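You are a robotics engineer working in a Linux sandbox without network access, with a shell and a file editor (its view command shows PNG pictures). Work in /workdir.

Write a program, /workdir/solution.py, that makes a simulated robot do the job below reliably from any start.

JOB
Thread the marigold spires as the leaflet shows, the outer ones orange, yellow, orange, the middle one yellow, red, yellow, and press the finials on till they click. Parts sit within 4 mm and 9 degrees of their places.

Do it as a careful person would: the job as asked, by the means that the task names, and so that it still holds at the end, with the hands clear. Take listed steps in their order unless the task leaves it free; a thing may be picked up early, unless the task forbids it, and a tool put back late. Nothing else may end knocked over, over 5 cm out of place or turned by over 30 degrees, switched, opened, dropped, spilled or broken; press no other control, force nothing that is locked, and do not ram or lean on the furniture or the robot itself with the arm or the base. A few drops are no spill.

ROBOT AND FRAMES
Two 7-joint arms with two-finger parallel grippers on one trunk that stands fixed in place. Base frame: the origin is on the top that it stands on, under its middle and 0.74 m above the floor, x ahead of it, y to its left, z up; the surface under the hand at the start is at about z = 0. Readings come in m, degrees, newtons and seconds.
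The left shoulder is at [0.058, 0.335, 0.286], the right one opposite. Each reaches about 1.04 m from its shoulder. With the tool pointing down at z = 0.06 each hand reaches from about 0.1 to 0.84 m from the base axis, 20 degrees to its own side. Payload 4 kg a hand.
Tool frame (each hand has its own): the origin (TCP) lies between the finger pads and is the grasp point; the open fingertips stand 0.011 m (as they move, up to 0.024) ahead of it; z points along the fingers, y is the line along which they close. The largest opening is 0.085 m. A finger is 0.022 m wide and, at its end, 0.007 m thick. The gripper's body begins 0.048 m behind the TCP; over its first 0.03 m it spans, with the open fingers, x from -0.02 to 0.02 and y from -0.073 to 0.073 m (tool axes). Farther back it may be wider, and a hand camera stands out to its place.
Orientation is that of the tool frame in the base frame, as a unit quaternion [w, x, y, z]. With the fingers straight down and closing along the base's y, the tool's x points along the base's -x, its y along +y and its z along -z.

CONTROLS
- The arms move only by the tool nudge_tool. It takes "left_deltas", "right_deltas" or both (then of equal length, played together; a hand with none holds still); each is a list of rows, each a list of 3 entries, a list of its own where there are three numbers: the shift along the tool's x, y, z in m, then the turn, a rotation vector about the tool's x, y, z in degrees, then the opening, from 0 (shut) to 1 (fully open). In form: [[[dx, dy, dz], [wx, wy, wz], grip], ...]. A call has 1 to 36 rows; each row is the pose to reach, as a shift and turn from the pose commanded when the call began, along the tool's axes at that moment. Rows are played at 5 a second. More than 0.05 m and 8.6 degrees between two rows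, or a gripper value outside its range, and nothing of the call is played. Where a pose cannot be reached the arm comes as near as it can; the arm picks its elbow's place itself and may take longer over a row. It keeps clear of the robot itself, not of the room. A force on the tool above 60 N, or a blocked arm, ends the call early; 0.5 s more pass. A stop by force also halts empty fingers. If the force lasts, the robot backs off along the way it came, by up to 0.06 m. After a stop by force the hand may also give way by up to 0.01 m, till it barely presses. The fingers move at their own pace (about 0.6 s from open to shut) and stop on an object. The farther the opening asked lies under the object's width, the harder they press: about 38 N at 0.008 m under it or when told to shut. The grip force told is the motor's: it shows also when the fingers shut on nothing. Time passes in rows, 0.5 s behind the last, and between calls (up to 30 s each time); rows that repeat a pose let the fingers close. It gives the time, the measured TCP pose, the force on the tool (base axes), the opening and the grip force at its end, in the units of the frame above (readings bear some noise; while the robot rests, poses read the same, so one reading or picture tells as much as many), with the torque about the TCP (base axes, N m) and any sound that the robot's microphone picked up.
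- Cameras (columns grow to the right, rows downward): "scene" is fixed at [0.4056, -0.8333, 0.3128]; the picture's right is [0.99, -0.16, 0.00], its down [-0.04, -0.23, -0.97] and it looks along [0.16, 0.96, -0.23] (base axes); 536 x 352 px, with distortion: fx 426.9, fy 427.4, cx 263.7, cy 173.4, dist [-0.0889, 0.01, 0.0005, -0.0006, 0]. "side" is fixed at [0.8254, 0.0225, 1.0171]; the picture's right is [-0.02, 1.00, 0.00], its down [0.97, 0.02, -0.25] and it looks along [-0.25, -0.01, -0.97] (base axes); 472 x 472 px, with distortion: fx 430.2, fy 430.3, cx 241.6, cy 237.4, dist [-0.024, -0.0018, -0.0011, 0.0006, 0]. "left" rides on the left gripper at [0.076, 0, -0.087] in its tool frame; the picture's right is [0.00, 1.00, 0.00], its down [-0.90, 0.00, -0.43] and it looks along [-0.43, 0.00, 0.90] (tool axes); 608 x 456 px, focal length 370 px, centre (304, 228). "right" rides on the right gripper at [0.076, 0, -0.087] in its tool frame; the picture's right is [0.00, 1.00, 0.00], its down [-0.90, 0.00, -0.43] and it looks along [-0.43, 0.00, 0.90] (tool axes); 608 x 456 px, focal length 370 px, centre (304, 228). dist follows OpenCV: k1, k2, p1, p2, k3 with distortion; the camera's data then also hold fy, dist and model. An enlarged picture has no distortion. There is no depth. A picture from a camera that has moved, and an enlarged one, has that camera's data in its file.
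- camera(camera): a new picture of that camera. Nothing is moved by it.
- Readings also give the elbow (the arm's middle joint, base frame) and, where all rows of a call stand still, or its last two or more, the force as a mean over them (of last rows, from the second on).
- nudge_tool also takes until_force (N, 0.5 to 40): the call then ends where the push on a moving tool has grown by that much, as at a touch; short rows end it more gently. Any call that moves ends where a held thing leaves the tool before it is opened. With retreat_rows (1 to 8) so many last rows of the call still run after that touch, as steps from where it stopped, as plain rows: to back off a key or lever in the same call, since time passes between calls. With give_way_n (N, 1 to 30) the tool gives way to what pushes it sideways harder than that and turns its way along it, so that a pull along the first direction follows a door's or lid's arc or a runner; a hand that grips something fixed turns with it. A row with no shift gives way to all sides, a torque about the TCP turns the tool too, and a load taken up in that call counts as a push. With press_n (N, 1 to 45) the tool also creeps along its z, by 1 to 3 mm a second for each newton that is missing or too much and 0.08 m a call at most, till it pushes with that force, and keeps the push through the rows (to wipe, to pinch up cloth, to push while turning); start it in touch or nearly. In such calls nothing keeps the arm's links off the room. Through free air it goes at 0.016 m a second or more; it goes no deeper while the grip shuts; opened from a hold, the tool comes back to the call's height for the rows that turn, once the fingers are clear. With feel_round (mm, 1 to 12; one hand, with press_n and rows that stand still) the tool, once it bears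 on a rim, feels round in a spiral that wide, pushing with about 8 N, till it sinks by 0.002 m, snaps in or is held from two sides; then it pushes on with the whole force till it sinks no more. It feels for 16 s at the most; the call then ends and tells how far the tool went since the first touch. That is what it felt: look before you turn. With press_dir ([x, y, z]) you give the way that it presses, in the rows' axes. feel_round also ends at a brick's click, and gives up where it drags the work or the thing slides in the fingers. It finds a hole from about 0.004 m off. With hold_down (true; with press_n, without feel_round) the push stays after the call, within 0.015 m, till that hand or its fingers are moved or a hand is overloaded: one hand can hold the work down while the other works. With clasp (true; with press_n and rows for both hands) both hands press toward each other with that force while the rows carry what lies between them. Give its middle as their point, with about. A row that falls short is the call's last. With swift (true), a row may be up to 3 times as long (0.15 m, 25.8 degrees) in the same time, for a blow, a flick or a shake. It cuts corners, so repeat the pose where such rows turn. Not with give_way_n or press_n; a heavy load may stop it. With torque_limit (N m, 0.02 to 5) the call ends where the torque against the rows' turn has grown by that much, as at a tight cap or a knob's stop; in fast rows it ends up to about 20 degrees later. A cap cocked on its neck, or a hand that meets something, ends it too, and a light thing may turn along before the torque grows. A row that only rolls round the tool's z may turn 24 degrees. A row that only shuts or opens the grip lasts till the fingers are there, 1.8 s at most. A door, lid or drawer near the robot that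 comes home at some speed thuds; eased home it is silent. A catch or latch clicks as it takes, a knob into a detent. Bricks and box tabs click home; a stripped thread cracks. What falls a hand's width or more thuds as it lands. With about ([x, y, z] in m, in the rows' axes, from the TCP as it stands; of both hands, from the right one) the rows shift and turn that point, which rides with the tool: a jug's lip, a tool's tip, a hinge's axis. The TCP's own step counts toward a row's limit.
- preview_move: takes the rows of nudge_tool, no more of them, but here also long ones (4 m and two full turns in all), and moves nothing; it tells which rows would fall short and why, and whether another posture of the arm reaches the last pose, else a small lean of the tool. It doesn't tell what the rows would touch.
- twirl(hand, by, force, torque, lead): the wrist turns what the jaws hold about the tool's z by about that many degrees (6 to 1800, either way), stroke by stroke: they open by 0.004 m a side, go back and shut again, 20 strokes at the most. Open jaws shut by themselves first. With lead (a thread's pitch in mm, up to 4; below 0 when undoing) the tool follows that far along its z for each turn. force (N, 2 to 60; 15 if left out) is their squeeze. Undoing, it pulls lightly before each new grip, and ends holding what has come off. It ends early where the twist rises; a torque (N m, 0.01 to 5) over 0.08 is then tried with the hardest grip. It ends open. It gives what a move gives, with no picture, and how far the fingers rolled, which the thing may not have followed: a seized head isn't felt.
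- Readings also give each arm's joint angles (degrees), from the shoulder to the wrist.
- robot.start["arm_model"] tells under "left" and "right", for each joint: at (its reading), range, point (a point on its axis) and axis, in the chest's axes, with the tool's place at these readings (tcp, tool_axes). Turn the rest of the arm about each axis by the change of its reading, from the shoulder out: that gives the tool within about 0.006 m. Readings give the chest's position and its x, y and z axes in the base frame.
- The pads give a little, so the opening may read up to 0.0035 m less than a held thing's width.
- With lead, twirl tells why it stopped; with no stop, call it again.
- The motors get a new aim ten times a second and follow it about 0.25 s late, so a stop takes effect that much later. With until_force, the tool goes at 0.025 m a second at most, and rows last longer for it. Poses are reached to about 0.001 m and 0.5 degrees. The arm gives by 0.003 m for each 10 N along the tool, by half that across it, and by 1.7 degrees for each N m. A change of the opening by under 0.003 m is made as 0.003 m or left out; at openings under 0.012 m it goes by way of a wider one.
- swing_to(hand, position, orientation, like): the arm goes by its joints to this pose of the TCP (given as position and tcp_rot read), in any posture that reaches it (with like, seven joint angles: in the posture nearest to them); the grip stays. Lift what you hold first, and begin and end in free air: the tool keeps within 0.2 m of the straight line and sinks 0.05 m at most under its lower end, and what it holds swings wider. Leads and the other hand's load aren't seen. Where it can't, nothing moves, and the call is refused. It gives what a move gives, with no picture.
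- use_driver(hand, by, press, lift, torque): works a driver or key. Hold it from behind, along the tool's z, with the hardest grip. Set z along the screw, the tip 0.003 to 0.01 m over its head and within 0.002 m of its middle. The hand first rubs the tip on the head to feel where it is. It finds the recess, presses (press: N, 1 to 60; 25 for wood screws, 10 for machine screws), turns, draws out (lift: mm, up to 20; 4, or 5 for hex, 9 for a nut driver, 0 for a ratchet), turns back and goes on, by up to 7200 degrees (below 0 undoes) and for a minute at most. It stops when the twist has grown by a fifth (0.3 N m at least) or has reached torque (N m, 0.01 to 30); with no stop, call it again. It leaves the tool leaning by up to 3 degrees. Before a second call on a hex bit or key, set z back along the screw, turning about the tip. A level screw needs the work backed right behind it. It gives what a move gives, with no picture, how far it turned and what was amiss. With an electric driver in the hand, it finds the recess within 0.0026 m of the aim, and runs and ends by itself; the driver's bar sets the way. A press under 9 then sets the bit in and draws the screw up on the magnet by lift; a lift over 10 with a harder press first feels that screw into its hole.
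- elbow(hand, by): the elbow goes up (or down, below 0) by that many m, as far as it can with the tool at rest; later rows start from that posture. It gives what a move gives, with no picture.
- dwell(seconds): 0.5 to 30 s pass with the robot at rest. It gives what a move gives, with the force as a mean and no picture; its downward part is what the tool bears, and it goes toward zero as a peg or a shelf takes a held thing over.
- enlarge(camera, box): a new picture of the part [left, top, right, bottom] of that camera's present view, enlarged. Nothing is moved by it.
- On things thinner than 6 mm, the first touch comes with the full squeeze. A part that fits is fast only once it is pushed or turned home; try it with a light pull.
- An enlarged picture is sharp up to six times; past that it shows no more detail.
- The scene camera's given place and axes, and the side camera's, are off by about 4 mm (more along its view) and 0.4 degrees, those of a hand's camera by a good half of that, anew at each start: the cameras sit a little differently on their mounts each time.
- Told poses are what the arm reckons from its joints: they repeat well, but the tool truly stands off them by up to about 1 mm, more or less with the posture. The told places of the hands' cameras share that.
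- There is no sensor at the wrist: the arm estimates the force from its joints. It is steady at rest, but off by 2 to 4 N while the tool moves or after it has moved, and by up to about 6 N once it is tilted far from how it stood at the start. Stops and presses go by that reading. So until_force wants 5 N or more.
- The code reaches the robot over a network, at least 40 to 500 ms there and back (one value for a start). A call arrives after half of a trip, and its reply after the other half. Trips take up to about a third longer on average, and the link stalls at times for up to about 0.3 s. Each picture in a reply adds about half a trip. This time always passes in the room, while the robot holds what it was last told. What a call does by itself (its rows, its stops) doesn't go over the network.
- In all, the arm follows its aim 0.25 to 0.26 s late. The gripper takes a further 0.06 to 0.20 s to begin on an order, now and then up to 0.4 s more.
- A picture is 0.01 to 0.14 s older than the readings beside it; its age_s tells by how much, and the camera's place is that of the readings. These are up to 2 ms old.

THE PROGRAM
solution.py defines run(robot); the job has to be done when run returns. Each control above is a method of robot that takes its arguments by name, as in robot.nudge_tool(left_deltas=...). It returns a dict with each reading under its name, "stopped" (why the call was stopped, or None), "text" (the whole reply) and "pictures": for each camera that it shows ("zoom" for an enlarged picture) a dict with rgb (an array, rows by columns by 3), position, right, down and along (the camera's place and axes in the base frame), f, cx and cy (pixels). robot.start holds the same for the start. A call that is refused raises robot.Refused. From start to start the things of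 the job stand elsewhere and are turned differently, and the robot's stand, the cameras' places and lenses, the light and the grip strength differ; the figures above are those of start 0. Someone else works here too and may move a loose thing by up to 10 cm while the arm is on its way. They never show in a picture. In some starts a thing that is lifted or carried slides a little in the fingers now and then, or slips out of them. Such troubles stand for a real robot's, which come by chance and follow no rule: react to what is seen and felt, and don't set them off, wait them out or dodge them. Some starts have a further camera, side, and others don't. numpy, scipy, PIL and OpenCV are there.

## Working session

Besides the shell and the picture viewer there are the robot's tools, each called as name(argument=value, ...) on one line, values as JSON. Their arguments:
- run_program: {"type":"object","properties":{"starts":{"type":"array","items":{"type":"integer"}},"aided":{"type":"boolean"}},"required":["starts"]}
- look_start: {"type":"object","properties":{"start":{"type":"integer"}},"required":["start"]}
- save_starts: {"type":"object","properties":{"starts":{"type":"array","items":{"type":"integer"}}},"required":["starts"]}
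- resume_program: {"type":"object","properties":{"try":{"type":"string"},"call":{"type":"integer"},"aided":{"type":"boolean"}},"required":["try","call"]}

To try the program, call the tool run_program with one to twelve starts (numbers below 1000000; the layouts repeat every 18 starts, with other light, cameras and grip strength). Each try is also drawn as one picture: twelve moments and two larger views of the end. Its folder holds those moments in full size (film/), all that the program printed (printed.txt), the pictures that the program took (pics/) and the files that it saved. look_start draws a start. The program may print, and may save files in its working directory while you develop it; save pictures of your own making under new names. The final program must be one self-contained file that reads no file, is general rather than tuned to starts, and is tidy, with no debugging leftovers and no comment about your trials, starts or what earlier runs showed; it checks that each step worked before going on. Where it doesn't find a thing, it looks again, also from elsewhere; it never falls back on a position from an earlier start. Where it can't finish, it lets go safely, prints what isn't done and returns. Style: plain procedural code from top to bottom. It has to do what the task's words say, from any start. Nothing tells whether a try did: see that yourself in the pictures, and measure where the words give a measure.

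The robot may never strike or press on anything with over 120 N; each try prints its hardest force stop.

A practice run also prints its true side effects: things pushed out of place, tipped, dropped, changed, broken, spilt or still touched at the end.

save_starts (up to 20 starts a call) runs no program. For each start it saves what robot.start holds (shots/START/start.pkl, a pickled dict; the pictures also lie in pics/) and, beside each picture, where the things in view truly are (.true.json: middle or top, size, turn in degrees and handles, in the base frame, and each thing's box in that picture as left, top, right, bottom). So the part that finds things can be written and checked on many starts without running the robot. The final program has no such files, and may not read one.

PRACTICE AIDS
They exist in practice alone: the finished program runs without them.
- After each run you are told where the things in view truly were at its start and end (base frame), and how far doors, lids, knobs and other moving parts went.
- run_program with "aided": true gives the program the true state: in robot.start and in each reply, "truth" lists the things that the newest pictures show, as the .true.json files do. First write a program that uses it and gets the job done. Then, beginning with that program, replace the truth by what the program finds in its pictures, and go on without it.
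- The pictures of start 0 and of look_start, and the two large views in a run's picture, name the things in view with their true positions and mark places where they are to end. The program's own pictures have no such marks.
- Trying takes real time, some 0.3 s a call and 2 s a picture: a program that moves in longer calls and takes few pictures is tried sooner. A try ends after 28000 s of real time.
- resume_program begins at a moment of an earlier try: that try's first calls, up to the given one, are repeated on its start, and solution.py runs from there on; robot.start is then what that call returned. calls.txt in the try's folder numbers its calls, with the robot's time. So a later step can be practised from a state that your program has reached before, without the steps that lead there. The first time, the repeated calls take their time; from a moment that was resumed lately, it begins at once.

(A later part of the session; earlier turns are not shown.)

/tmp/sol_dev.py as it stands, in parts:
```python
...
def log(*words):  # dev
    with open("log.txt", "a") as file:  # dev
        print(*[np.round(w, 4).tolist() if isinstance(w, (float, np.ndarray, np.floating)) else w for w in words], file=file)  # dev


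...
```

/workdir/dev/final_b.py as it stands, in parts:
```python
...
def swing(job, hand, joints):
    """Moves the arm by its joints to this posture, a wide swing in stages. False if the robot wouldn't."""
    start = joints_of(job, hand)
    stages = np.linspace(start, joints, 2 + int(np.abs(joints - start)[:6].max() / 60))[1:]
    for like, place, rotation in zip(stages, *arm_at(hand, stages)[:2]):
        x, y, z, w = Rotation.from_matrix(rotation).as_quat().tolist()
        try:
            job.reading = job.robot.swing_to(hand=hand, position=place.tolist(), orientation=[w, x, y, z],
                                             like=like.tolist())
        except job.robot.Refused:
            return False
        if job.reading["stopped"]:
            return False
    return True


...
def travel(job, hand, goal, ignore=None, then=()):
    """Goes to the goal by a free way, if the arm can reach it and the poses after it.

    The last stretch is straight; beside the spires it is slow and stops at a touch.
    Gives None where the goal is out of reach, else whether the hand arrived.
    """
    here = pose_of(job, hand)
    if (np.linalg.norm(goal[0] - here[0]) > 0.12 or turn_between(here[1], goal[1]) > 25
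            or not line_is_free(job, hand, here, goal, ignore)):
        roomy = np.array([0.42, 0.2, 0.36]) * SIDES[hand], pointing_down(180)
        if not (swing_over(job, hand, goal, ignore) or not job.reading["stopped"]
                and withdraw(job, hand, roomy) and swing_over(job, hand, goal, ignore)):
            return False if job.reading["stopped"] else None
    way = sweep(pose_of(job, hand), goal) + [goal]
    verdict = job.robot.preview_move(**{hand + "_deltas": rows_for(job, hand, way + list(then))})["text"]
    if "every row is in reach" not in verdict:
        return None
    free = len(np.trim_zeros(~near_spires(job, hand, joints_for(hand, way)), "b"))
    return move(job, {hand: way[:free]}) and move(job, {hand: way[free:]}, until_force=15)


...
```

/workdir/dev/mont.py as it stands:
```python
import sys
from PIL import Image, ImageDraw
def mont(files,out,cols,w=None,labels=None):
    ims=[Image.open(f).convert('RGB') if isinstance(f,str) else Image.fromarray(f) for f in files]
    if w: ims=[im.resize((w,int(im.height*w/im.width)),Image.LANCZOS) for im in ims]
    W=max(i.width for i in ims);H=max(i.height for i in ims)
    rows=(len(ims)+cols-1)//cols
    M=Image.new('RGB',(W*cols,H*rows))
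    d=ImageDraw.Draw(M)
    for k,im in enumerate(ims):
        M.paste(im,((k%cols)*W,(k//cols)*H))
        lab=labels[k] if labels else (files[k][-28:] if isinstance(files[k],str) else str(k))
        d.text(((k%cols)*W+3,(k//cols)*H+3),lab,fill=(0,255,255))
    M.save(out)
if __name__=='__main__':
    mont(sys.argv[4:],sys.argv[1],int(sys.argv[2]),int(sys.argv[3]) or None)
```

```bash
cd /workdir; for s in 76 85; do echo == $s; awk '{print $1,$2,$4}' runs/038_start$s/calls.txt | awk 'NR>520{ if($3!=p){ if(p!="") printf "%s x%d | ", p, n; printf "%s@%s ", $1,$2; n=0}; n++; p=$3 } END{print p, n}' | sed 's/nudge_tool/N/g; s/camera/C/g; s/enlarge/E/g; s/swing_to/S/g; s/preview_move/P/g' | cut -c1-4200; done; ls runs/038_start76/pics | tail -4
```

```text
== 76
521@872.0 N x1 | 522@872.3 C x2 | 524@874.6 N x1 | 525@874.9 C x2 | 527@877.6 N x1 | 528@877.9 C x2 | 530@880.8 N x1 | 531@881.1 C x2 | 533@883.5 N x1 | 534@883.7 C x2 | 536@886.1 N x1 | 537@886.4 C x2 | 539@889.2 N x1 | 540@889.4 C x2 | 542@894.8 N x4 | 546@900.7 S x2 | 548@903.8 P x1 | 549@905.0 N x1 | 550@905.3 E x1 | 551@916.1 S x1 | 552@916.4 P x1 | 553@917.5 N x2 | 555@920.1 E x1 | 556@921.4 N x2 | 558@924.1 E x1 | 559@926.1 N x3 | 562@940.8 S x1 | 563@941.1 P x1 | 564@942.1 N x2 | 566@944.6 E x2 | 568@948.3 N x1 | 569@948.6 E x1 | 570@950.3 N x1 | 571@950.6 E x1 | 572@952.1 N x1 | 573@952.4 E x1 | 574@953.6 N x12 | 586@968.1 E x1 | 587@968.5 P x1 | 588@970.3 N x1 | 589@970.6 E x1 | 590@973.6 S x1 | 591@973.9 P x1 | 592@975.1 N x1 | 593@975.5 E x1 | 594@980.6 S x1 | 595@982.9 N x1 | 596@983.2 C x2 | 598@985.6 N x1 | 599@985.9 C x2 | 601@988.6 N x1 | 602@988.9 C x2 | 604@991.6 N x1 | 605@991.9 C x2 | 607@994.3 N x1 | 608@994.5 C x2 | 610@997.0 N x1 | 611@997.2 C x2 | 613@1000.1 N x1 | 614@1000.4 C x2 | 616@1007.0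 S x2 | 618@1010.0 P x1 | 619@1011.5 N x2 | 621@1015.7 E x1 | 622@1019.2 N x1 | 623@1021.7 S x2 | 625@1026.4 N x1 | 626@1026.7 C x2 | 628@1029.6 N x1 | 629@1029.9 C x2 | 631@1032.8 N x1 | 632@1033.1 C x2 | 634@1036.0 N x1 | 635@1036.3 C x2 | 637@1038.7 N x1 | 638@1039.0 C x2 | 640@1041.5 N x1 | 641@1041.8 C x2 | 643@1044.3 N x1 | 644@1044.6 C x2 | 646@1051.5 S x2 | 648@1054.8 P x1 | 649@1058.6 N x1 | 650@1058.8 E x1 | 651@1062.0 N x2 | 653@1065.5 S x2 | 655@1070.1 N x1 | 656@1070.4 C x2 | 658@1072.7 N x1 | 659@1073.0 C x2 | 661@1075.8 N x1 | 662@1076.1 C x2 | 664@1079.0 N x1 | 665@1079.3 C x2 | 667@1081.8 N x1 | 668@1082.1 C x2 | 670@1084.4 N x1 | 671@1084.7 C x2 | 673@1087.4 N x1 | 674@1087.7 C x2 | 676@1093.8 N x1 | 677@1094.1 C x2 | 679@1096.4 N x1 | 680@1096.7 C x2 | 682@1099.5 N x1 | 683@1099.8 C x2 | 685@1102.5 N x1 | 686@1102.8 C x2 | 688@1105.1 N x1 | 689@1105.4 C x2 | 691@1107.8 N x1 | 692@1108.2 C x2 | 694@1111.0 N x1 | 695@1111.3 C x2 | 697@1119.0 S x2 | 699@1122.5 P x1 | 700@1124.1 N x2 | 702@1128.3 E x1 | 703@1131.7 N x1 | 704@1134.2 S x2 | 706@1138.9 N x1 | 707@1139.1 C x2 | 709@1141.5 N x1 | 710@1141.8 C x2 | 712@1144.5 N x1 | 713@1144.9 C x2 | 715@1147.8 N x1 | 716@1148.1 C x2 | 718@1150.5 N x1 | 719@1150.8 C x2 | 721@1153.2 N x1 | 722@1153.5 C x2 | 724@1156.1 N x1 | 725@1156.4 C x2 | 727@1163.5 S x2 | 729@1166.8 P x1 | 730@1168.3 N x2 | 732@1172.7 E x1 | 733@1176.0 N x1 | 734@1178.5 S x2 | 736@1183.0 N x1 | 737@1183.3 C x2 | 739@1185.8 N x1 | 740@1186.1 C x2 | 742@1188.9 N x1 | 743@1189.2 C x2 | 745@1192.2 N x1 | 746@1192.4 C x2 | 748@1194.8 N x1 | 749@1195.1 C x2 | 751@1197.5 N x1 | 752@1197.8 C x2 | 754@1200.6 N x1 | 755@1201.0 C x2 | 757@1207.2 N x1 | 758@1207.7 C x2 | 760@1210.1 N x1 | 761@1210.4 C x2 | 763@1213.1 N x1 | 764@1213.4 C x2 | 766@1216.1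 N x1 | 767@1216.4 C x2 | 769@1218.8 N x1 | 770@1219.2 C x2 | 772@1221.6 N x1 | 773@1221.9 C x2 | 775@1224.7 N x1 | 776@1225.0 C x2 | 778@1232.2 S x2 | 780@1235.7 P x1 | 781@1239.6 N x1 | 782@1239.9 E x1 | 783@1243.4 N x1 | 784@1245.9 S x2 | 786@1250.5 N x1 | 787@1250.7 C x2 | 789@1253.1 N x1 | 790@1253.4 C x2 | 792@1256.2 N x1 | 793@1256.4 C x2 | 795@1259.9 N x1 | 796@1260.2 C x2 | 798@1263.4 N x1 | 799@1263.6 C x2 | 801@1266.1 N x1 | 802@1266.4 C x2 | 804@1268.9 N x1 | 805@1269.2 C x2 | 807@1276.3 S x2 | 809@1279.5 P x1 | 810@1283.4 N x1 | 811@1283.6 E x1 | 812@1286.7 N x2 | 814@1290.3 S x2 | 816@1294.8 N x1 | 817@1295.1 C x2 | 819@1297.4 N x1 | 820@1297.7 C x2 | 822@1300.5 N x1 | 823@1300.8 C x2 | 825@1303.7 N x1 | 826@1304.0 C x2 | 828@1306.4 N x1 | 829@1306.7 C x2 | 831@1309.2 N x1 | 832@1309.5 C x2 | 834@1312.3 N x1 | 835@1312.6 C x2 | 837@1318.8 N x1 | 838@1319.1 C x2 | 840@1321.5 N x1 | 841@1321.8 C x2 | 843@1324.5 N x1 | 844@1324.9 C x2 | 846@1327.7 N x1 | 847@1327.9 C x2 | 849@1330.3 N x1 | 850@1330.6 C x2 | 852@1333.2 N x1 | 853@1333.5 C x2 | 855@1336.3 N x1 | 856@1336.6 C x2 | 858@1343.9 S x2 | 860@1347.3 P x1 | 861@1351.2 N x1 | 862@1351.5 E x1 | 863@1354.8 N x1 | 864@1357.4 S x2 | 866@1362.0 N x1 | 867@1362.2 C x2 | 869@1364.7 N x1 | 870@1364.9 C x2 | 872@1367.7 N x1 | 873@1368.0 C x2 | 875@1370.9 N x1 | 876@1371.2 C x2 | 878@1373.
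== 85
521@728.5 S x1 | 522@728.6 P x1 | 523@732.2 N x1 | 524@732.3 E x2 | 526@736.9 N x1 | 527@745.1 S x1 | 528@745.2 P x1 | 529@751.4 N x1 | 530@751.5 E x1 | 531@752.5 N x2 | 533@754.8 E x1 | 534@756.6 N x3 | 537@763.5 S x2 | 539@766.7 P x1 | 540@770.5 N x1 | 541@770.6 E x2 | 543@773.7 N x1 | 544@773.8 E x1 | 545@775.1 N x1 | 546@775.2 E x1 | 547@776.0 N x11 | 558@787.3 E x1 | 559@788.4 N x1 | 560@792.6 S x1 | 561@792.7 P x1 | 562@793.7 N x1 | 563@793.7 E x1 | 564@796.0 S x1 | 565@796.1 P x1 | 566@797.0 N x1 | 567@797.1 E x1 | 568@798.2 N x1 | 569@800.7 S x1 | 570@800.8 P x1 | 571@805.8 N x1 | 572@805.8 E x1 | 573@807.6 P x1 | 574@810.7 N x1 | 575@810.8 E x1 | 576@811.9 N x2 | 578@814.1 E x1 | 579@816.0 N x3 | 582@828.8 S x1 | 583@828.8 P x1 | 584@830.2 N x4 | 588@835.2 P x1 | 589@836.4 N x1 | 590@836.5 E x1 | 591@841.2 N x1 | 592@844.6 S x2 | 594@849.3 P x1 | 595@850.7 N x1 | 596@850.7 E x1 | 597@851.8 N x2 | 599@854.0 E x1 | 600@855.9 N x3 | 603@861.2 S x1 | 604@863.0 N x1 | 605@866.0 S x2 | 607@871.3 N x1 | 608@871.3 C x2 | 610@873.2 N x1 | 611@873.3 C x2 | 613@875.5 N x1 | 614@875.6 C x2 | 616@877.9 N x1 | 617@877.9 C x2 | 619@879.6 N x1 | 620@879.7 C x2 | 622@881.4 N x1 | 623@881.5 C x2 | 625@883.6 N x1 | 626@883.7 C x2 | 628@888.2 N x2 | 630@891.8 S x2 | 632@894.6 P x1 | 633@895.6 N x1 | 634@895.7 E x1 | 635@900.3 S x2 | 637@904.2 N x1 | 638@908.4 S x2 | 640@912.5 P x1 | 641@917.2 N x1 | 642@917.3 E x1 | 643@918.4 N x2 | 645@920.4 E x1 | 646@922.3 N x3 | 649@927.9 S x3 | 652@936.1 N x1 | 653@936.1 C x2 | 655@938.6 N x1 | 656@938.7 C x2 | 658@940.8 N x1 | 659@940.9 C x2 | 661@943.0 N x1 | 662@943.1 C x2 | 664@945.5 N x1 | 665@945.6 C x2 | 667@947.4 N x1 | 668@947.4 C x2 | 670@949.7 N x1 | 671@949.8 C x2 | 673@956.2 S x2 | 675@959.2 P x1 | 676@960.1 N x1 | 677@960.2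 E x1 | 678@964.9 S x2 | 680@969.8 N x1 | 681@969.9 C x2 | 683@971.6 N x1 | 684@971.6 C x2 | 686@973.9 N x1 | 687@974.0 C x2 | 689@976.9 N x1 | 690@976.9 C x2 | 692@979.5 N x1 | 693@979.5 C x2 | 695@981.3 N x1 | 696@981.4 C x2 | 698@983.3 N x1 | 699@983.4 C x2 | 701@990.0 S x2 | 703@993.1 P x1 | 704@997.6 N x1 | 705@997.7 E x1 | 706@1000.4 N x1 | 707@1003.4 S x2 | 709@1008.5 N x1 | 710@1008.5 C x2 | 712@1011.1 N x1 | 713@1011.2 C x2 | 715@1014.1 N x1 | 716@1014.1 C x2 | 718@1017.0 N x1 | 719@1017.1 C x2 | 721@1019.0 N x1 | 722@1019.0 C x2 | 724@1020.9 N x1 | 725@1021.0 C x2 | 727@1023.2 N x1 | 728@1023.3 C x2 | 730@1029.0 S x2 | 732@1031.6 P x1 | 733@1032.9 N x2 | 735@1036.7 E x1 | 736@1039.2 N x1 | 737@1042.6 S x1 | 738@1044.5 N x1 | 739@1044.6 C x2 | 741@1047.3 N x1 | 742@1047.4 C x2 | 744@1049.5 N x1 | 745@1049.6 C x2 | 747@1051.7 N x1 | 748@1051.8 C x2 | 750@1053.5 N x1 | 751@1053.5 C x2 | 753@1055.3 N x1 | 754@1055.4 C x2 | 756@1058.3 N x1 | 757@1058.3 C x2 | 759@1064.7 S x2 | 761@1067.7 P x1 | 762@1069.2 N x1 | 763@1069.3 E x1 | 764@1073.8 S x2 | 766@1078.9 N x1 | 767@1079.0 C x2 | 769@1081.5 N x1 | 770@1081.5 C x2 | 772@1083.6 N x1 | 773@1083.7 C x2 | 775@1085.8 N x1 | 776@1085.9 C x2 | 778@1087.7 N x1 | 779@1087.7 C x2 | 781@1089.6 N x1 | 782@1089.7 C x2 | 784@1091.8 N x1 | 785@1091.8 C x2 | 787@1096.8 N x2 | 789@1100.7 S x2 | 791@1103.8 P x1 | 792@1104.7 N x1 | 793@1104.8 E x1 | 794@1109.4 S x2 | 796@1114.5 N x1 | 797@1114.5 C x2 | 799@1116.4 N x1 | 800@1116.5 C x2 | 802@1118.6 N x1 | 803@1118.7 C x2 | 805@1121.5 N x1 | 806@1121.6 C x2 | 808@1123.5 N x1 | 809@1123.6 C x2 | 811@1125.3 N x1 | 812@1125.4 C x2 | 814@1127.5 N x1 | 815@1127.6 C x2 | 817@1134.0 S x2 | 819@1136.4 P x1 | 820@1137.7 N x2 | 822@1141.5 E x1 | 823@1144.1 N x1 | 824@1147.4 S x1 | 825@1149.5 N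 x1 | 826@1149.5 C x2 | 828@1151.4 N x1 | 829@1151.5 C x2 | 831@1153.8 N x1 | 832@1153.8 C x2 | 834@1156.1 N x1 | 835@1156.2 C x2 | 837@1157.9 N x1 | 838@1158.0 C x2 | 840@1159.9 N x1 | 841@1160.0 C x2 | 843@1162.1 N x1 | 844@1162.2 C x2 | 846@1168.1 S x2 | 848@1170.7 P x1 | 849@1172.0 N x2 | 851@1175.8 E x1 | 852@1178.8 N x1 | 853@1182.1 S x1 | 854@1184.1 N x1 | 855@1184.2 C x2 | 857@1185.9 N x1 | 858@1186.0 C x2 | 860@1188.2 N x1 | 861@1188.3 C x2 | 863@1190.4 N x1 | 864@1190.5 C x2 | 866@1192.2 N x1 | 867@1192.4 C x2 | 869@1194.9 N x1 | 870@1194.9 C x2 | 872@1196.9 N x1 | 873@1196.9 C x2 | 875@
997_left.json
997_left.png
998_right.json
998_right.png
```

```bash
cd /workdir; D=runs/038_start76/pics; ls $D | grep zoom.png | sort -n | tail -32 | tr '\n' ' '; python3 dev/mont.py /tmp/m76.png 5 300 $(ls $D | grep zoom.png | sort -n | awk -F_ '$1>=548' | head -20 | sed "s#^#$D/#"); D=runs/038_start85/pics; python3 dev/mont.py /tmp/m85.png 5 300 $(ls $D | grep zoom.png | sort -n | awk -F_ '$1>=570' | head -20 | sed "s#^#$D/#")
```

```text
519_zoom.png 525_zoom.png 528_zoom.png 537_zoom.png 538_zoom.png 540_zoom.png 542_zoom.png 553_zoom.png 558_zoom.png 563_zoom.png 568_zoom.png 602_zoom.png 608_zoom.png 611_zoom.png 619_zoom.png 620_zoom.png 622_zoom.png 624_zoom.png 626_zoom.png 640_zoom.png 643_zoom.png 647_zoom.png 676_zoom.png 705_zoom.png 759_zoom.png 789_zoom.png 840_zoom.png 870_zoom.png 922_zoom.png 953_zoom.png 1005_zoom.png 1034_zoom.png 
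```

View /tmp/m76.png

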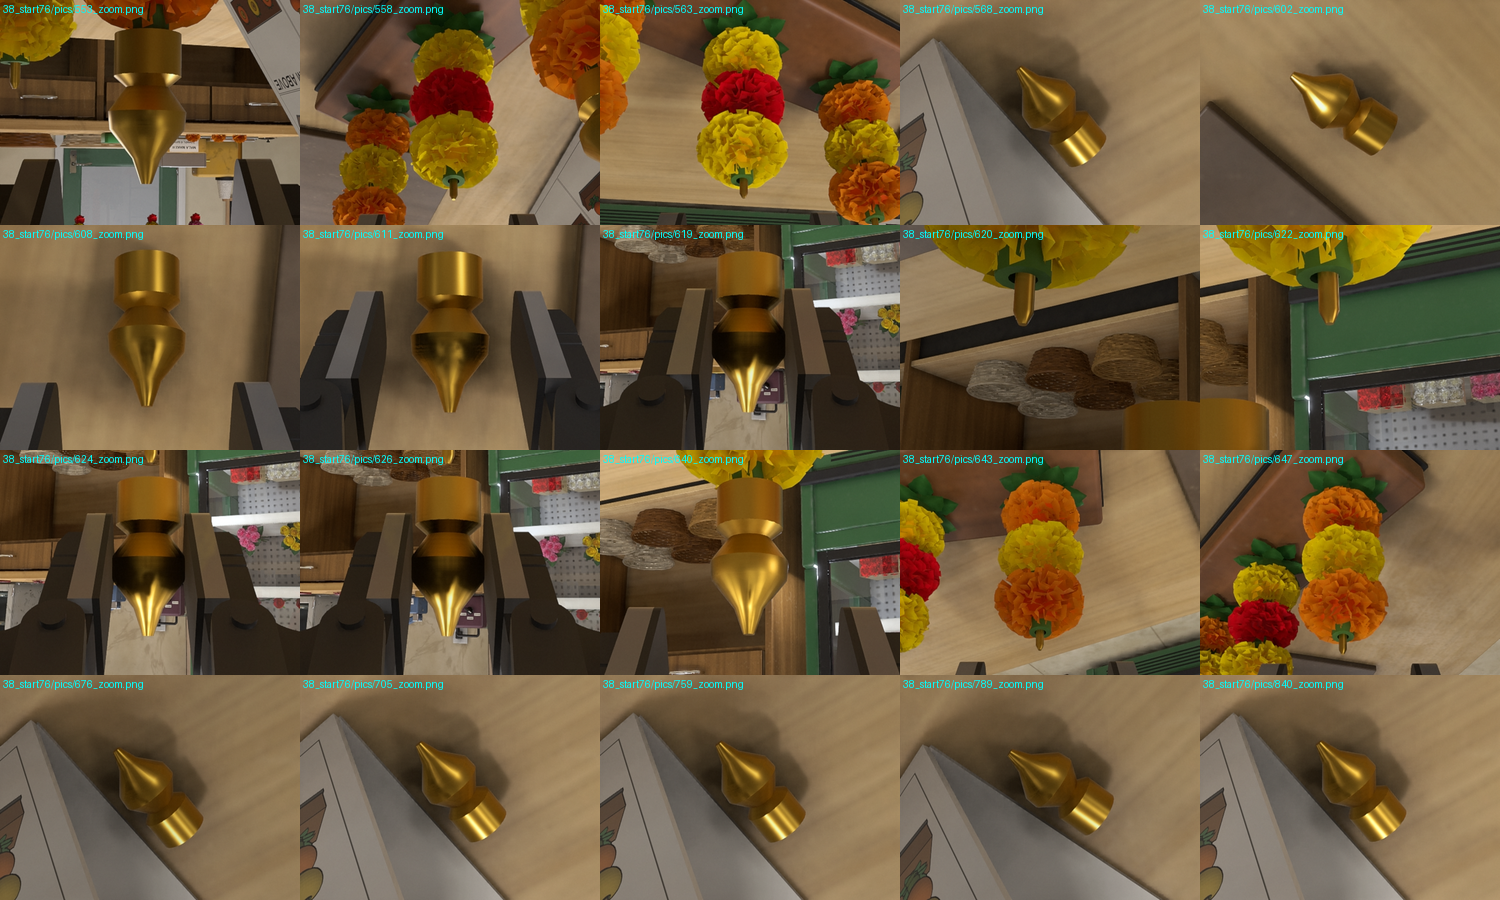

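View /tmp/m85.png

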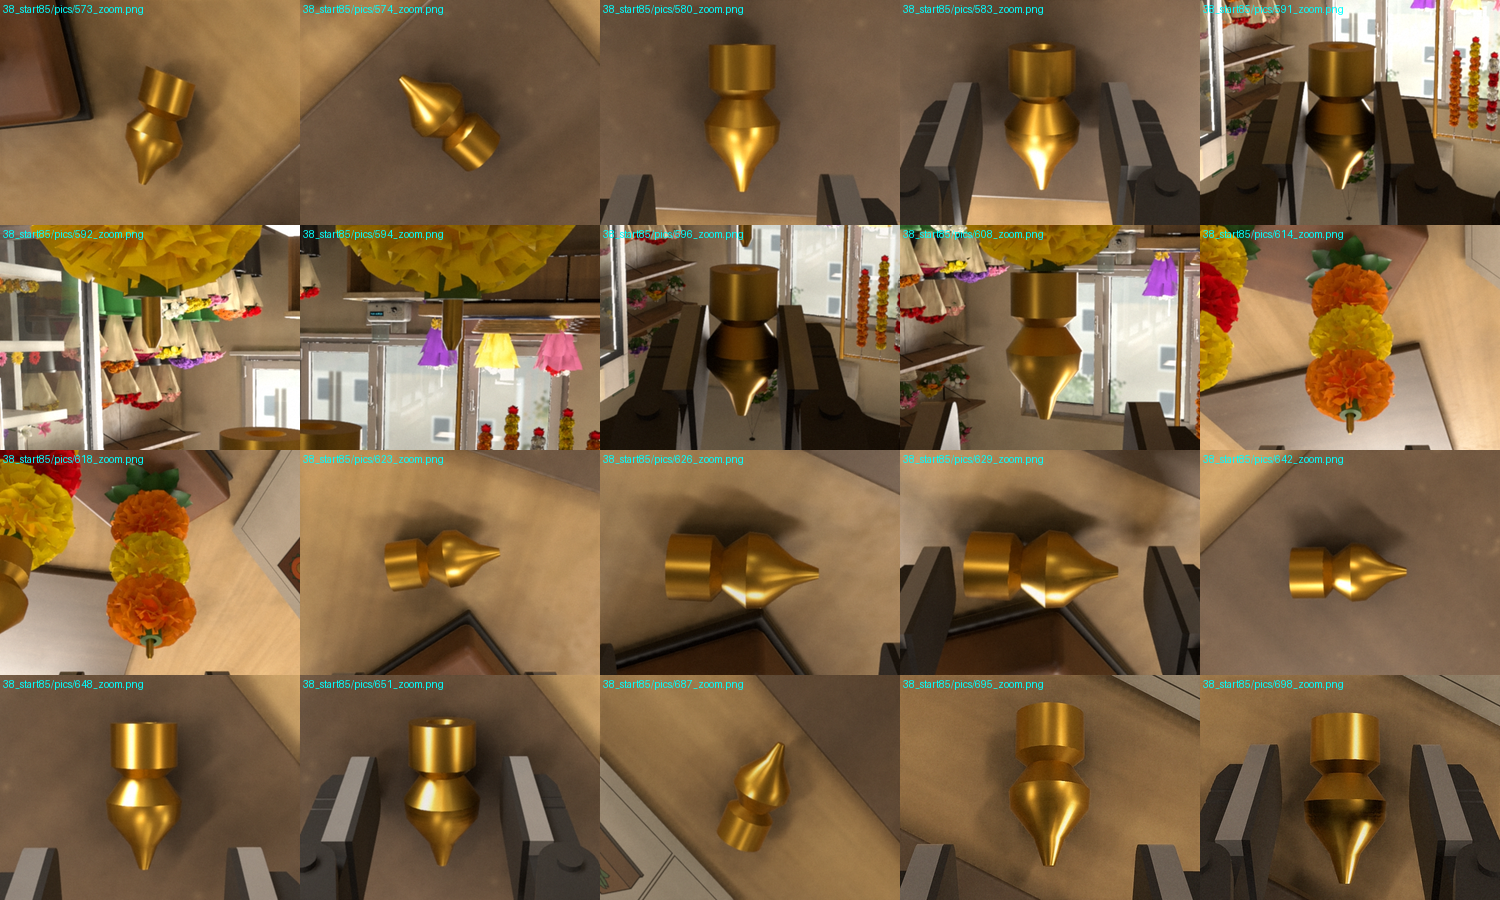

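```bash
cd /workdir; D=runs/038_start85/pics; python3 dev/mont.py /tmp/m85.png 5 300 $(ls $D | grep zoom.png | sort -n | awk -F_ '$1>=699' | head -10 | sed "s#^#$D/#"); ls $D | sort -n | awk -F_ '$1>=698 && $1<=740' | grep png | tr '\n' ' '; D=runs/038_start76/pics; ls $D | sort -n | awk -F_ '$1>=440 && $1<=570' | grep png | tr '\n' ' '; awk '{print $1,$2,$4}' runs/038_start76/calls.txt | awk 'NR>380&&NR<522{ if($3!=p){ if(p!="") printf "%s x%d | ", p, n; printf "%s@%s ", $1,$2; n=0}; n++; p=$3 } END{print p, n}' | sed 's/nudge_tool/N/g; s/camera/C/g; s/enlarge/E/g; s/swing_to/S/g; s/preview_move/P/g' | cut -c1-4200
```

```text
698_zoom.png 707_left.png 708_right.png 710_left.png 711_right.png 713_left.png 714_right.png 716_left.png 717_right.png 719_left.png 720_right.png 722_left.png 723_right.png 725_left.png 726_right.png 731_zoom.png 735_left.png 736_right.png 738_left.png 739_right.png 441_zoom.png 444_zoom.png 451_zoom.png 452_zoom.png 455_zoom.png 457_zoom.png 462_zoom.png 467_zoom.png 471_zoom.png 478_zoom.png 482_zoom.png 485_zoom.png 494_left.png 495_right.png 497_left.png 498_right.png 500_left.png 501_right.png 503_left.png 504_right.png 506_left.png 507_right.png 509_left.png 510_right.png 512_left.png 513_right.png 519_zoom.png 525_zoom.png 528_zoom.png 537_zoom.png 538_zoom.png 540_zoom.png 542_zoom.png 553_zoom.png 558_zoom.png 563_zoom.png 568_zoom.png 381@630.0 N x1 | 382@630.3 E x1 | 383@631.5 N x4 | 387@638.3 E x1 | 388@639.5 N x1 | 389@642.9 S x1 | 390@643.1 P x1 | 391@644.3 N x1 | 392@644.6 E x1 | 393@646.6 P x1 | 394@650.0 N x1 | 395@650.2 E x1 | 396@651.8 N x2 | 398@654.5 E x1 | 399@656.7 N x3 | 402@661.7 S x1 | 403@662.0 P x1 | 404@663.2 N x1 | 405@663.5 E x2 | 407@669.3 N x1 | 408@669.7 E x1 | 409@671.9 N x1 | 410@672.2 E x1 | 411@673.4 N x4 |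 415@679.9 E x1 | 416@681.1 N x1 | 417@683.7 S x1 | 418@684.0 P x1 | 419@685.2 N x1 | 420@685.6 E x1 | 421@696.8 S x1 | 422@697.0 P x1 | 423@698.5 N x1 | 424@698.8 E x1 | 425@700.2 N x1 | 426@702.7 S x2 | 428@705.4 P x1 | 429@706.6 N x1 | 430@706.9 E x1 | 431@718.8 S x1 | 432@719.1 P x1 | 433@720.5 N x1 | 434@720.8 E x1 | 435@722.1 N x2 | 437@724.6 E x1 | 438@726.8 N x3 | 441@735.1 S x3 | 444@742.6 N x1 | 445@742.9 C x2 | 447@745.2 N x1 | 448@745.5 C x2 | 450@748.2 N x1 | 451@748.5 C x2 | 453@751.2 N x1 | 454@751.5 C x2 | 456@753.9 N x1 | 457@754.1 C x2 | 459@756.5 N x1 | 460@756.9 C x2 | 462@759.5 N x1 | 463@759.9 C x2 | 465@765.9 N x1 | 466@769.3 S x2 | 468@772.8 P x1 | 469@774.0 N x1 | 470@774.3 E x1 | 471@782.9 S x1 | 472@783.1 P x1 | 473@784.2 N x2 | 475@788.1 E x1 | 476@789.6 N x2 | 478@792.1 E x1 | 479@794.3 N x3 | 482@800.3 S x2 | 484@803.6 P x1 | 485@805.4 N x2 | 487@808.1 E x2 | 489@811.9 N x1 | 490@812.2 E x1 | 491@813.9 N x1 | 492@814.2 E x1 | 493@815.4 N x9 | 502@826.3 E x1 | 503@827.9 N x1 | 504@830.0 S x1 | 505@830.3 P x1 | 506@831.5 N x1 | 507@831.8 E x1 | 508@833.1 N x1 | 509@844.1 S x1 | 510@844.4 P x1 | 511@845.8 N x1 | 512@846.0 E x1 | 513@847.4 N x1 | 514@856.6 S x1 | 515@856.9 P x1 | 516@860.7 N x1 | 517@861.1 E x1 | 518@864.5 N x1 | 519@867.0 S x2 | 521@872.0 N 1
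```

View /tmp/m85.png

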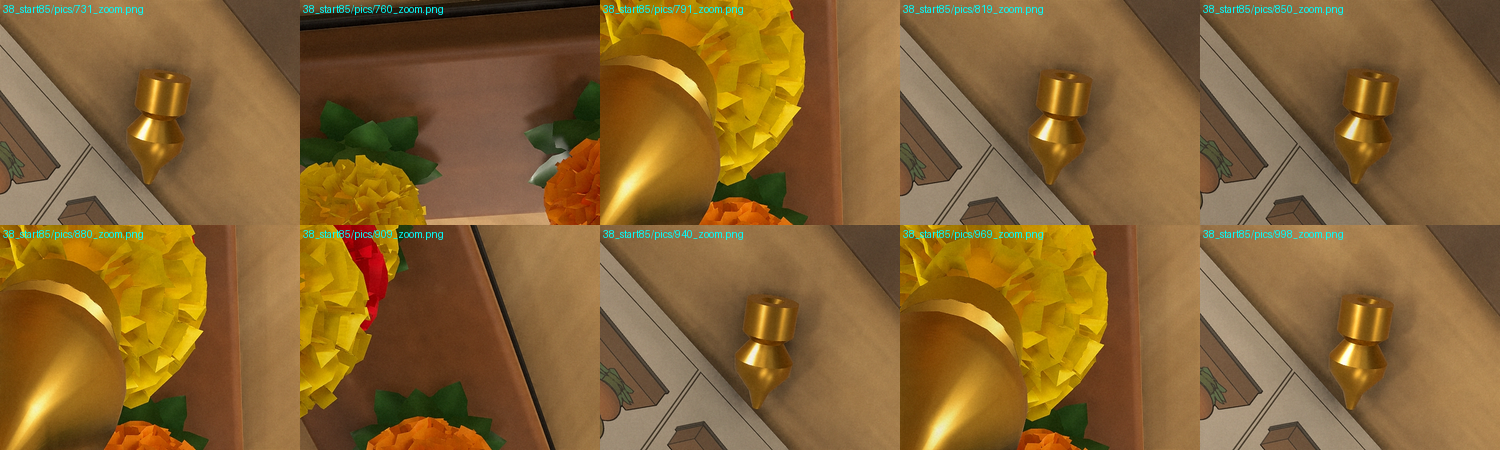

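```bash
cd /workdir; python3 - <<'E'
import glob,re,collections
C=collections.Counter();N=collections.Counter()
for d in sorted(glob.glob('runs/0[23]*_start*')):
    try: L=open(d+'/log.txt').read().split('\n')
    except: continue
    if int(d.split('/')[1][:3])<24: continue
    kind=None;out=[];g=None
    for i,l in enumerate(L):
        if l.startswith('==='): kind=l.split()[1]; kind='mari' if kind in('orange','yellow','red') else kind; N[kind]+=1
        if l.startswith('grasp'): g=l
        if l.startswith('LOST'):
            prev=[x for x in L[max(0,i-6):i] if x.startswith(('move','swing'))]
            w=[x.split()[0]+('*' if ('left the' in x or 'slip' in x or 'held' in x or 'thud' in x) else '') for x in prev[-3:]]
            out.append((kind,g.split()[3] if g else None,w)); C[kind]+=1
    if out: print(d[5:],out)
print(C,N)
E
for s in 63 64 65 66 67 68 69 70 71 72 73 74; do echo -n "$s:$(grep -c camera runs/036_start$s/calls.txt | awk '{print $1/14}') "; done; for s in 75 76 77 78 79 80 81 82 83 84 85 86; do echo -n "$s:$(grep -c camera runs/038_start$s/calls.txt | awk '{print $1/14}') "; done; echo; grep camera runs/038_start85/calls.txt | awk 'NR%14==1{printf "%s@%s ",$1,$2}'
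```

```text
024_start39 [('finial', '60', ['move', 'move', 'move*'])]
029_start42 [('leaf', '0', ['move', 'move', 'swing*'])]
029_start45 [('finial', '-84', ['move', 'move', 'move*'])]
029_start46 [('finial', '60', ['move', 'move', 'move*'])]
033_start56 [('finial', '48', ['move', 'move', 'move*'])]
033_start57 [('mari', '0', ['move', 'move', 'swing*']), ('mari', '24', ['move', 'move', 'swing*']), ('finial', '48', ['move', 'move', 'swing*'])]
033_start59 [('mari', '0', ['move', 'move', 'move*'])]
033_start62 [('finial', '72', ['move', 'move', 'swing*'])]
034_start62 [('mari', '0', ['move', 'move', 'move*']), ('finial', '48', ['move', 'move', 'move*'])]
035_start44 [(None, '48', ['swing*', 'swing', 'move']), (None, '72', ['swing', 'move', 'move']), ('finial', '96', ['move', 'move', 'swing*']), ('finial', '48', ['move', 'move', 'move*'])]
Counter({'finial': 9, 'mari': 4, None: 2, 'leaf': 1}) Counter({'mari': 323, 'finial': 170, 'leaf': 111, 'TRIAL': 14, 'GOT': 14, 'take': 12, 'CHECK': 6, 'AFTER': 6, 'PUT': 4})
63:2 64:1 65:2 66:1 67:1 68:1 69:17 70:3 71:2 72:3 73:2 74:2 75:1 76:19 77:3 78:2 79:2 80:2 81:2 82:1 83:3 84:3 85:17 86:1 
7@22.0 500@707.4 608@871.3 653@936.1 681@969.9 710@1008.5 739@1044.6 767@1079.0 797@1114.5 826@1149.5 855@1184.2 885@1219.6 914@1254.5 942@1286.7 971@1323.6 1000@1360.5 1028@1395.7 
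```

```bash
cd /workdir; for r in 024_start39 029_start46 033_start56 033_start57 033_start62 034_start62; do echo "== $r"; python3 - $r <<'E'
import sys,re
L=open(f'/workdir/runs/{sys.argv[1]}/log.txt').read().split('\n')
kind=None
for i,l in enumerate(L):
    if l.startswith('==='): kind=l.split()[1]; j=i
    if l.startswith('LOST') and kind=='finial':
        k=max(n for n in range(j,i) if L[n].startswith('grasp'))
        print(L[k][:70])
        for x in L[max(k+4,i-9):i]:
            if x.startswith(('move','swing','held')):
                x=re.sub(r'\[[-\d, ]+\] eo=\S+','',x); x=re.sub(r'err \[.*?\] ','',x); x=re.sub(r'off \[.*?\] ','',x)
                print('  ',x[:260])
E
done
```

```text
== 024_start39
grasp left slant 60 then rod cost 3.0238 z [0.4582, 0.0215, -0.8886] x
   move left 4 [0.3451, -0.168, 0.0359] 0.5 F [-0.1, 0.1, -0.9] 0.0212 38.7   t=712
   move left 3 [0.3452, -0.1679, 0.0763] 0.0 F [1.4, 0.2, -1.0] 0.0092 0.0  ['stopped in row 3 (left hand): the held thing left the tool; the commanded pose is now the measured one'] t=713
== 029_start46
grasp right slant 60 then rod cost 4.6982 z [-0.0336, 0.4491, -0.8929]
   move right 4 [0.4241, -0.1536, 0.0358] 0.1 F [-0.3, -0.8, 0.7] 0.0211 32.5   t=777
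   move right 3 [0.4242, -0.1538, 0.076] 0.2 F [-0.9, 0.0, 1.0] 0.0077 0.0  ['stopped in row 3 (right hand): the held thing left the tool; the commanded pose is now the measured one'] t=778
== 033_start56
grasp left slant 48 then rod cost 2.2652 z [-0.2066, -0.5696, -0.7955]
   move left 4 [0.3351, -0.1994, 0.0351] 0.5 F [1.5, -0.3, 0.7] 0.0216 31.4   t=740
   move left 3 [0.3351, -0.1992, 0.0753] 0.0 F [2.9, 0.9, -0.9] 0.0077 0.1  ['stopped in row 3 (left hand): the held thing left the tool; the commanded pose is now the measured one'] t=742
== 033_start57
grasp left slant 48 then rod cost 1.8198 z [-0.5871, -0.1909, -0.7867]
   move left 4 [0.2444, -0.1508, 0.0348] 0.1 F [1.1, 2.5, -1.0] 0.0211 31.9   t=779
   move left 3 [0.2447, -0.1508, 0.0751] 0.1 F [2.1, -0.3, -2.5] 0.0211 31.9   t=780
   move left 5 [0.2447, -0.1507, 0.26] 0.0 F [0.7, 2.1, -2.8] 0.0211 31.8   t=782
   move left 1 [0.2447, -0.1507, 0.3] 0.1 F [0.9, 0.3, -1.7] 0.0211 31.7   t=783
   swing left [0.4422, 0.0272, 0.2036] dq [-2, -3, 2, 14, 47, -19, -21] dt=1.5 ['heard: thud', 'stopped (left hand): the held thing left the tool; the commanded pose is now the measured one'] t=784
== 033_start62
grasp right slant 72 then rod cost 5.8684 z [-0.2091, -0.1359, -0.9684
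   move right 4 [0.6583, -0.3502, 0.0351] 0.2 F [1.9, 0.5, 1.2] 0.0213 35.0   t=835
   move right 3 [0.6581, -0.3498, 0.0756] 0.0 F [0.3, 0.5, -1.2] 0.0213 34.3   t=836
   move right 4 [0.658, -0.3499, 0.22] 0.2 F [1.4, -0.3, -1.0] 0.0213 34.8   t=838
   swing right [0.5896, -0.225, 0.2411] dq [32, -9, -2, 32, 36, -12, 96] dt=4.3 ['heard: thud', 'stopped (right hand): the held thing left the tool; the commanded pose is now the measured one'] t=842
== 034_start62
grasp right slant 48 then rod cost 2.6511 z [-0.0016, 0.6289, -0.7774]
   move right 4 [0.6417, -0.4133, 0.0353] 0.0 F [0.4, 0.0, 0.2] 0.0213 35.1   t=808
   move right 3 [0.6419, -0.4137, 0.0757] 0.2 F [0.0, -0.6, -0.4] 0.0095 0.2  ['stopped in row 3 (right hand): the held thing left the tool; the commanded pose is now the measured one'] t=809
```

```bash
cd /workdir; python3 - <<'E'
import glob
for d in sorted(glob.glob('runs/036_*')+glob.glob('runs/038_*')):
    L=[l.split() for l in open(d+'/calls.txt')]
    cams=[i for i,l in enumerate(L) if l[3]=='camera'][::14]
    s=''.join(dict(nudge_tool='n',camera='c',enlarge='E',swing_to='S',preview_move='p')[l[3]] for l in L)
    print(d[5:],len(L),[(i,s[max(0,i-18):i]) for i in cams[1:4]])
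E
```

```text
036_start63 622 [(290, 'nnEnSpnEpnEnnEnnSn')]
036_start64 570 []
036_start65 620 [(253, 'EnEnnnnESpnEpnEnSn')]
036_start66 581 []
036_start67 592 []
036_start68 616 []
036_start69 941 [(568, 'EnnnnnnnnnnnnEnSSn'), (598, 'ccnccnccSSpnnEnSSn'), (619, 'ccnccnccnccnccnccn')]
036_start70 674 [(115, 'SpnEpnEnnEnnnnnSSn'), (230, 'SpnEEnEnSpnnnnnSSn')]
036_start71 612 [(253, 'nnnnEnSSpnESpnEnSn')]
036_start72 644 [(287, 'nEnnnnEnSpnEpnEnSn'), (409, 'nnEnSpnEpnEnnEnnSn')]
036_start73 632 [(282, 'nEnnnnESSpnEpnEnSn')]
036_start74 584 [(279, 'nEnnnnEnSpnEpnEnSn')]
038_start75 568 []
038_start76 1017 [(444, 'SpnESpnEnnEnnnSSSn'), (521, 'SpnEnSpnEnSpnEnSSn'), (595, 'nnnnnnnnEpnESpnESn')]
038_start77 661 [(370, 'nnEnSpnEpnEnnEnnSn'), (544, 'nEEnEnSSpnnnnnnSSn')]
038_start78 618 [(251, 'SpnEEnEnSpnnnnnSSn')]
038_start79 599 [(169, 'nnEnSpnEnSSSpnEnSn')]
038_start80 603 [(85, 'nESpnESpnnEnnEnnSn')]
038_start81 615 [(482, 'nEnSSpnEnSSpnEnSSn')]
038_start82 568 []
038_start83 666 [(173, 'nnEnSpnEnSSSpnEnSn'), (584, 'nEnSSSpnEnnEnnnSSn')]
038_start84 684 [(290, 'EnSpnEpnEnnEnnnnSn'), (595, 'npnEnSpnEnnEnnnSSn')]
038_start85 1047 [(499, 'nnEnSpnEnnEnnnnnSn'), (607, 'EnSSpnEnnEnnnSnSSn'), (652, 'SSnSSpnEnnEnnnSSSn')]
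038_start86 611 []
```

```bash
cd /workdir; ls dev; cat dev/p1_fit.py | head -90; cat runs/038_start76/pics/676_zoom.json; D=runs/038_start76/pics; ls $D | sort -n | awk -F_ '$1>=648 && $1<=680' | grep png | tr '\n' ' '
```

```text
build.sh
cal.py
col.py
data.py
e50.py
e51.py
e52.py
e53.py
e54.py
e55.py
e56.py
e57.py
e58.py
ed.py
ev.sh
final_a.py
final_b.py
jobs.pkl
kin.py
leaf.png
lib.py
m1.png
m2.png
m3.png
mkjobs.py
mont.py
old3
old4
old5
old6
old7
p0_head.py
p1_fit.py
p2_bench.py
p3_plan.py
p4_move.py
p5_look.py
p6_job.py
picat.py
probe5.py
probelib.py
rep.py
rodnew.py
rodpics.pkl
rodset.pkl
rodset.py
stacks.pkl
t1.py
t10.py
t11.py
t12.py
t13.py
t14.py
t15.py
t16.py
t17.py
t18.py
t19.py
t2.py
t20.py
t21.py
t22.py
t3.py
t30.py
t31.py
t32.py
t33.py
t34.py
t35.py
t4.py
t5.py
t6.py
t7.py
t8.py
t9.py
truth.py
x_drop.py
x_flip.py
x_palm.py
x_repair.py
x_repair2.py
x_tight.py
# ---------------------------------------------------------------- fitting shapes to pictures

def project(pic, points):
    rays = points - pic["position"]
    depth = np.maximum(rays @ pic["along"], 1e-4)
    return np.stack([pic["cx"] + pic["f"] * (rays @ pic["right"]) / depth,
                     pic["cy"] + pic["f"] * (rays @ pic["down"]) / depth], axis=-1)


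def pixel_size(pic, point):
    return (point - pic["position"]) @ pic["along"] / pic["f"]


def sample(image, pixels):
    """The image at a 2-d grid of pixels; zero outside it."""
    return cv2.remap(image, pixels.astype(np.float32), None, cv2.INTER_LINEAR)


def paints(pic):
    """Masks of the kit's colours."""
    hue, sat, value = cv2.split(cv2.cvtColor(cv2.GaussianBlur(pic["image"], (0, 0), 0.7) / 255,
                                             cv2.COLOR_RGB2HSV))
    hue = (hue + 60) % 360 - 60
    vivid = (sat > 0.8) & (value > 0.15)
    glaring = (sat < 0.4) & (value < 0.85)
    green = (hue > 58 - 7 * glaring) & (hue < 170) & (sat > 0.15) & (value > 0.09)
    return dict(green=green, leaf=green,
                red=vivid & (hue > -20) & (hue < 10),
                orange=vivid & (hue >= 10) & (hue < 33),
                yellow=vivid & (hue >= 33) & (hue < 58),
                brass=(hue > 24) & (hue < 55) & (sat > 0.69) & (value > 0.06))


def contrast(pic, paint):
    """Two channels: how much each pixel has of the paint (gleams and shade aside), and its brightness."""
    red, green, blue = cv2.split(cv2.GaussianBlur(pic["image"], (0, 0), 0.9))
    if paint == "brass":
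        tint = 300 * (red - blue) / (red + 4)
    else:
        tint = 300 * np.clip((green - red) / (green + red + 8), -0.15, 0.1)
    return np.dstack([tint, 9 * np.sqrt(red + green + 10)])


def edges_of(outline, foot, axis, eye):
    """The visible edges of a turned shape, rims and flanks: points, tangents and outward directions."""
    first, second = across(axis)
    edges = []
    runs = unit(np.diff(outline, axis=0))
    runs = np.concatenate([[[1, 0]], runs, [[-1, 0]]])
    for (radius, height), before, after in zip(outline, runs, runs[1:]):
        if angle(before, after) > 20:
            around = np.linspace(0, 2 * np.pi, int(12 + 4000 * radius), endpoint=False)[:, None]
            spokes = np.cos(around) * first + np.sin(around) * second
            outward = (before + after)[1] * spokes - (before + after)[0] * axis
            edges.append((foot + height * axis + radius * spokes, np.cross(axis, spokes), unit(outward)))
    eye_height = (eye - foot) @ axis
    toward = eye - foot - eye_height * axis
    for (r0, h0), (r1, h1) in zip(outline, outline[1:]):
        cosine = (r0 + (r1 - r0) / (h1 - h0) * (eye_height - h0)) / np.linalg.norm(toward)
        if abs(cosine) < 0.98:
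            share = np.linspace(0.1, 0.9, int(4 + 900 * np.hypot(r1 - r0, h1 - h0)))[:, None]
            for side in (-1, 1):
                spoke = cosine * unit(toward) + side * np.sqrt(1 - cosine ** 2) * np.cross(axis, unit(toward))
                flank = (h1 - h0) * axis + (r1 - r0) * spoke
                edges.append((foot + h0 * axis + r0 * spoke + share * flank,
                              np.tile(unit(flank), (len(share), 1)), np.tile(spoke, (len(share), 1))))
    points, tangents, outward = (np.concatenate(column) for column in zip(*edges))
    reach = np.geomspace(0.0004, 0.04, 14)
    way = points[:, None] - foot + np.concatenate([reach, -reach])[:, None] * unit(eye - points)[:, None]
    heights = way @ axis
    radii = np.linalg.norm(way - heights[..., None] * axis, axis=-1)
    clear = radii > np.interp(heights, outline[:, 1], outline[:, 0], 0, 0) - 0.00005
    seen = clear[:, :len(reach)].all(axis=1)
    return points[seen], tangents[seen], (outward * clear.all(axis=1)[:, None])[seen]


def rings_of(outline, foot, axis):
    """Points and tangents of the circles (radius, height) round the axis."""
    first, second = across(axis)
    around = np.linspace(0, 2 * np.pi, 36, endpoint=False)[:, None]
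    spokes = np.cos(around) * first + np.sin(around) * second
    points = np.concatenate([foot + height * axis + radius * spokes for radius, height in outline])
    return points, np.tile(np.cross(axis, spokes), (len(outline), 1))


def from_below(pic, kind, foot, axis):
    """Whether the camera faces the underside of a hub, which has rings of its own."""
    return kind != "finial" and angle(pic["position"] - foot, axis) > 90


{"position": [0.3045, 0.0321, 0.2369], "right": [-0.9665, -0.2567, 0.0032], "down": [-0.2303, 0.8725, 0.431], "along": [-0.1134, 0.4159, -0.9023], "f": 1267.8, "cx": 309.1, "cy": 377.1, "age_s": 0.037}650_left.png 651_right.png 653_left.png 654_right.png 656_left.png 657_right.png 659_left.png 660_right.png 662_left.png 663_right.png 665_left.png 666_right.png 668_left.png 669_right.png 676_zoom.png 
```

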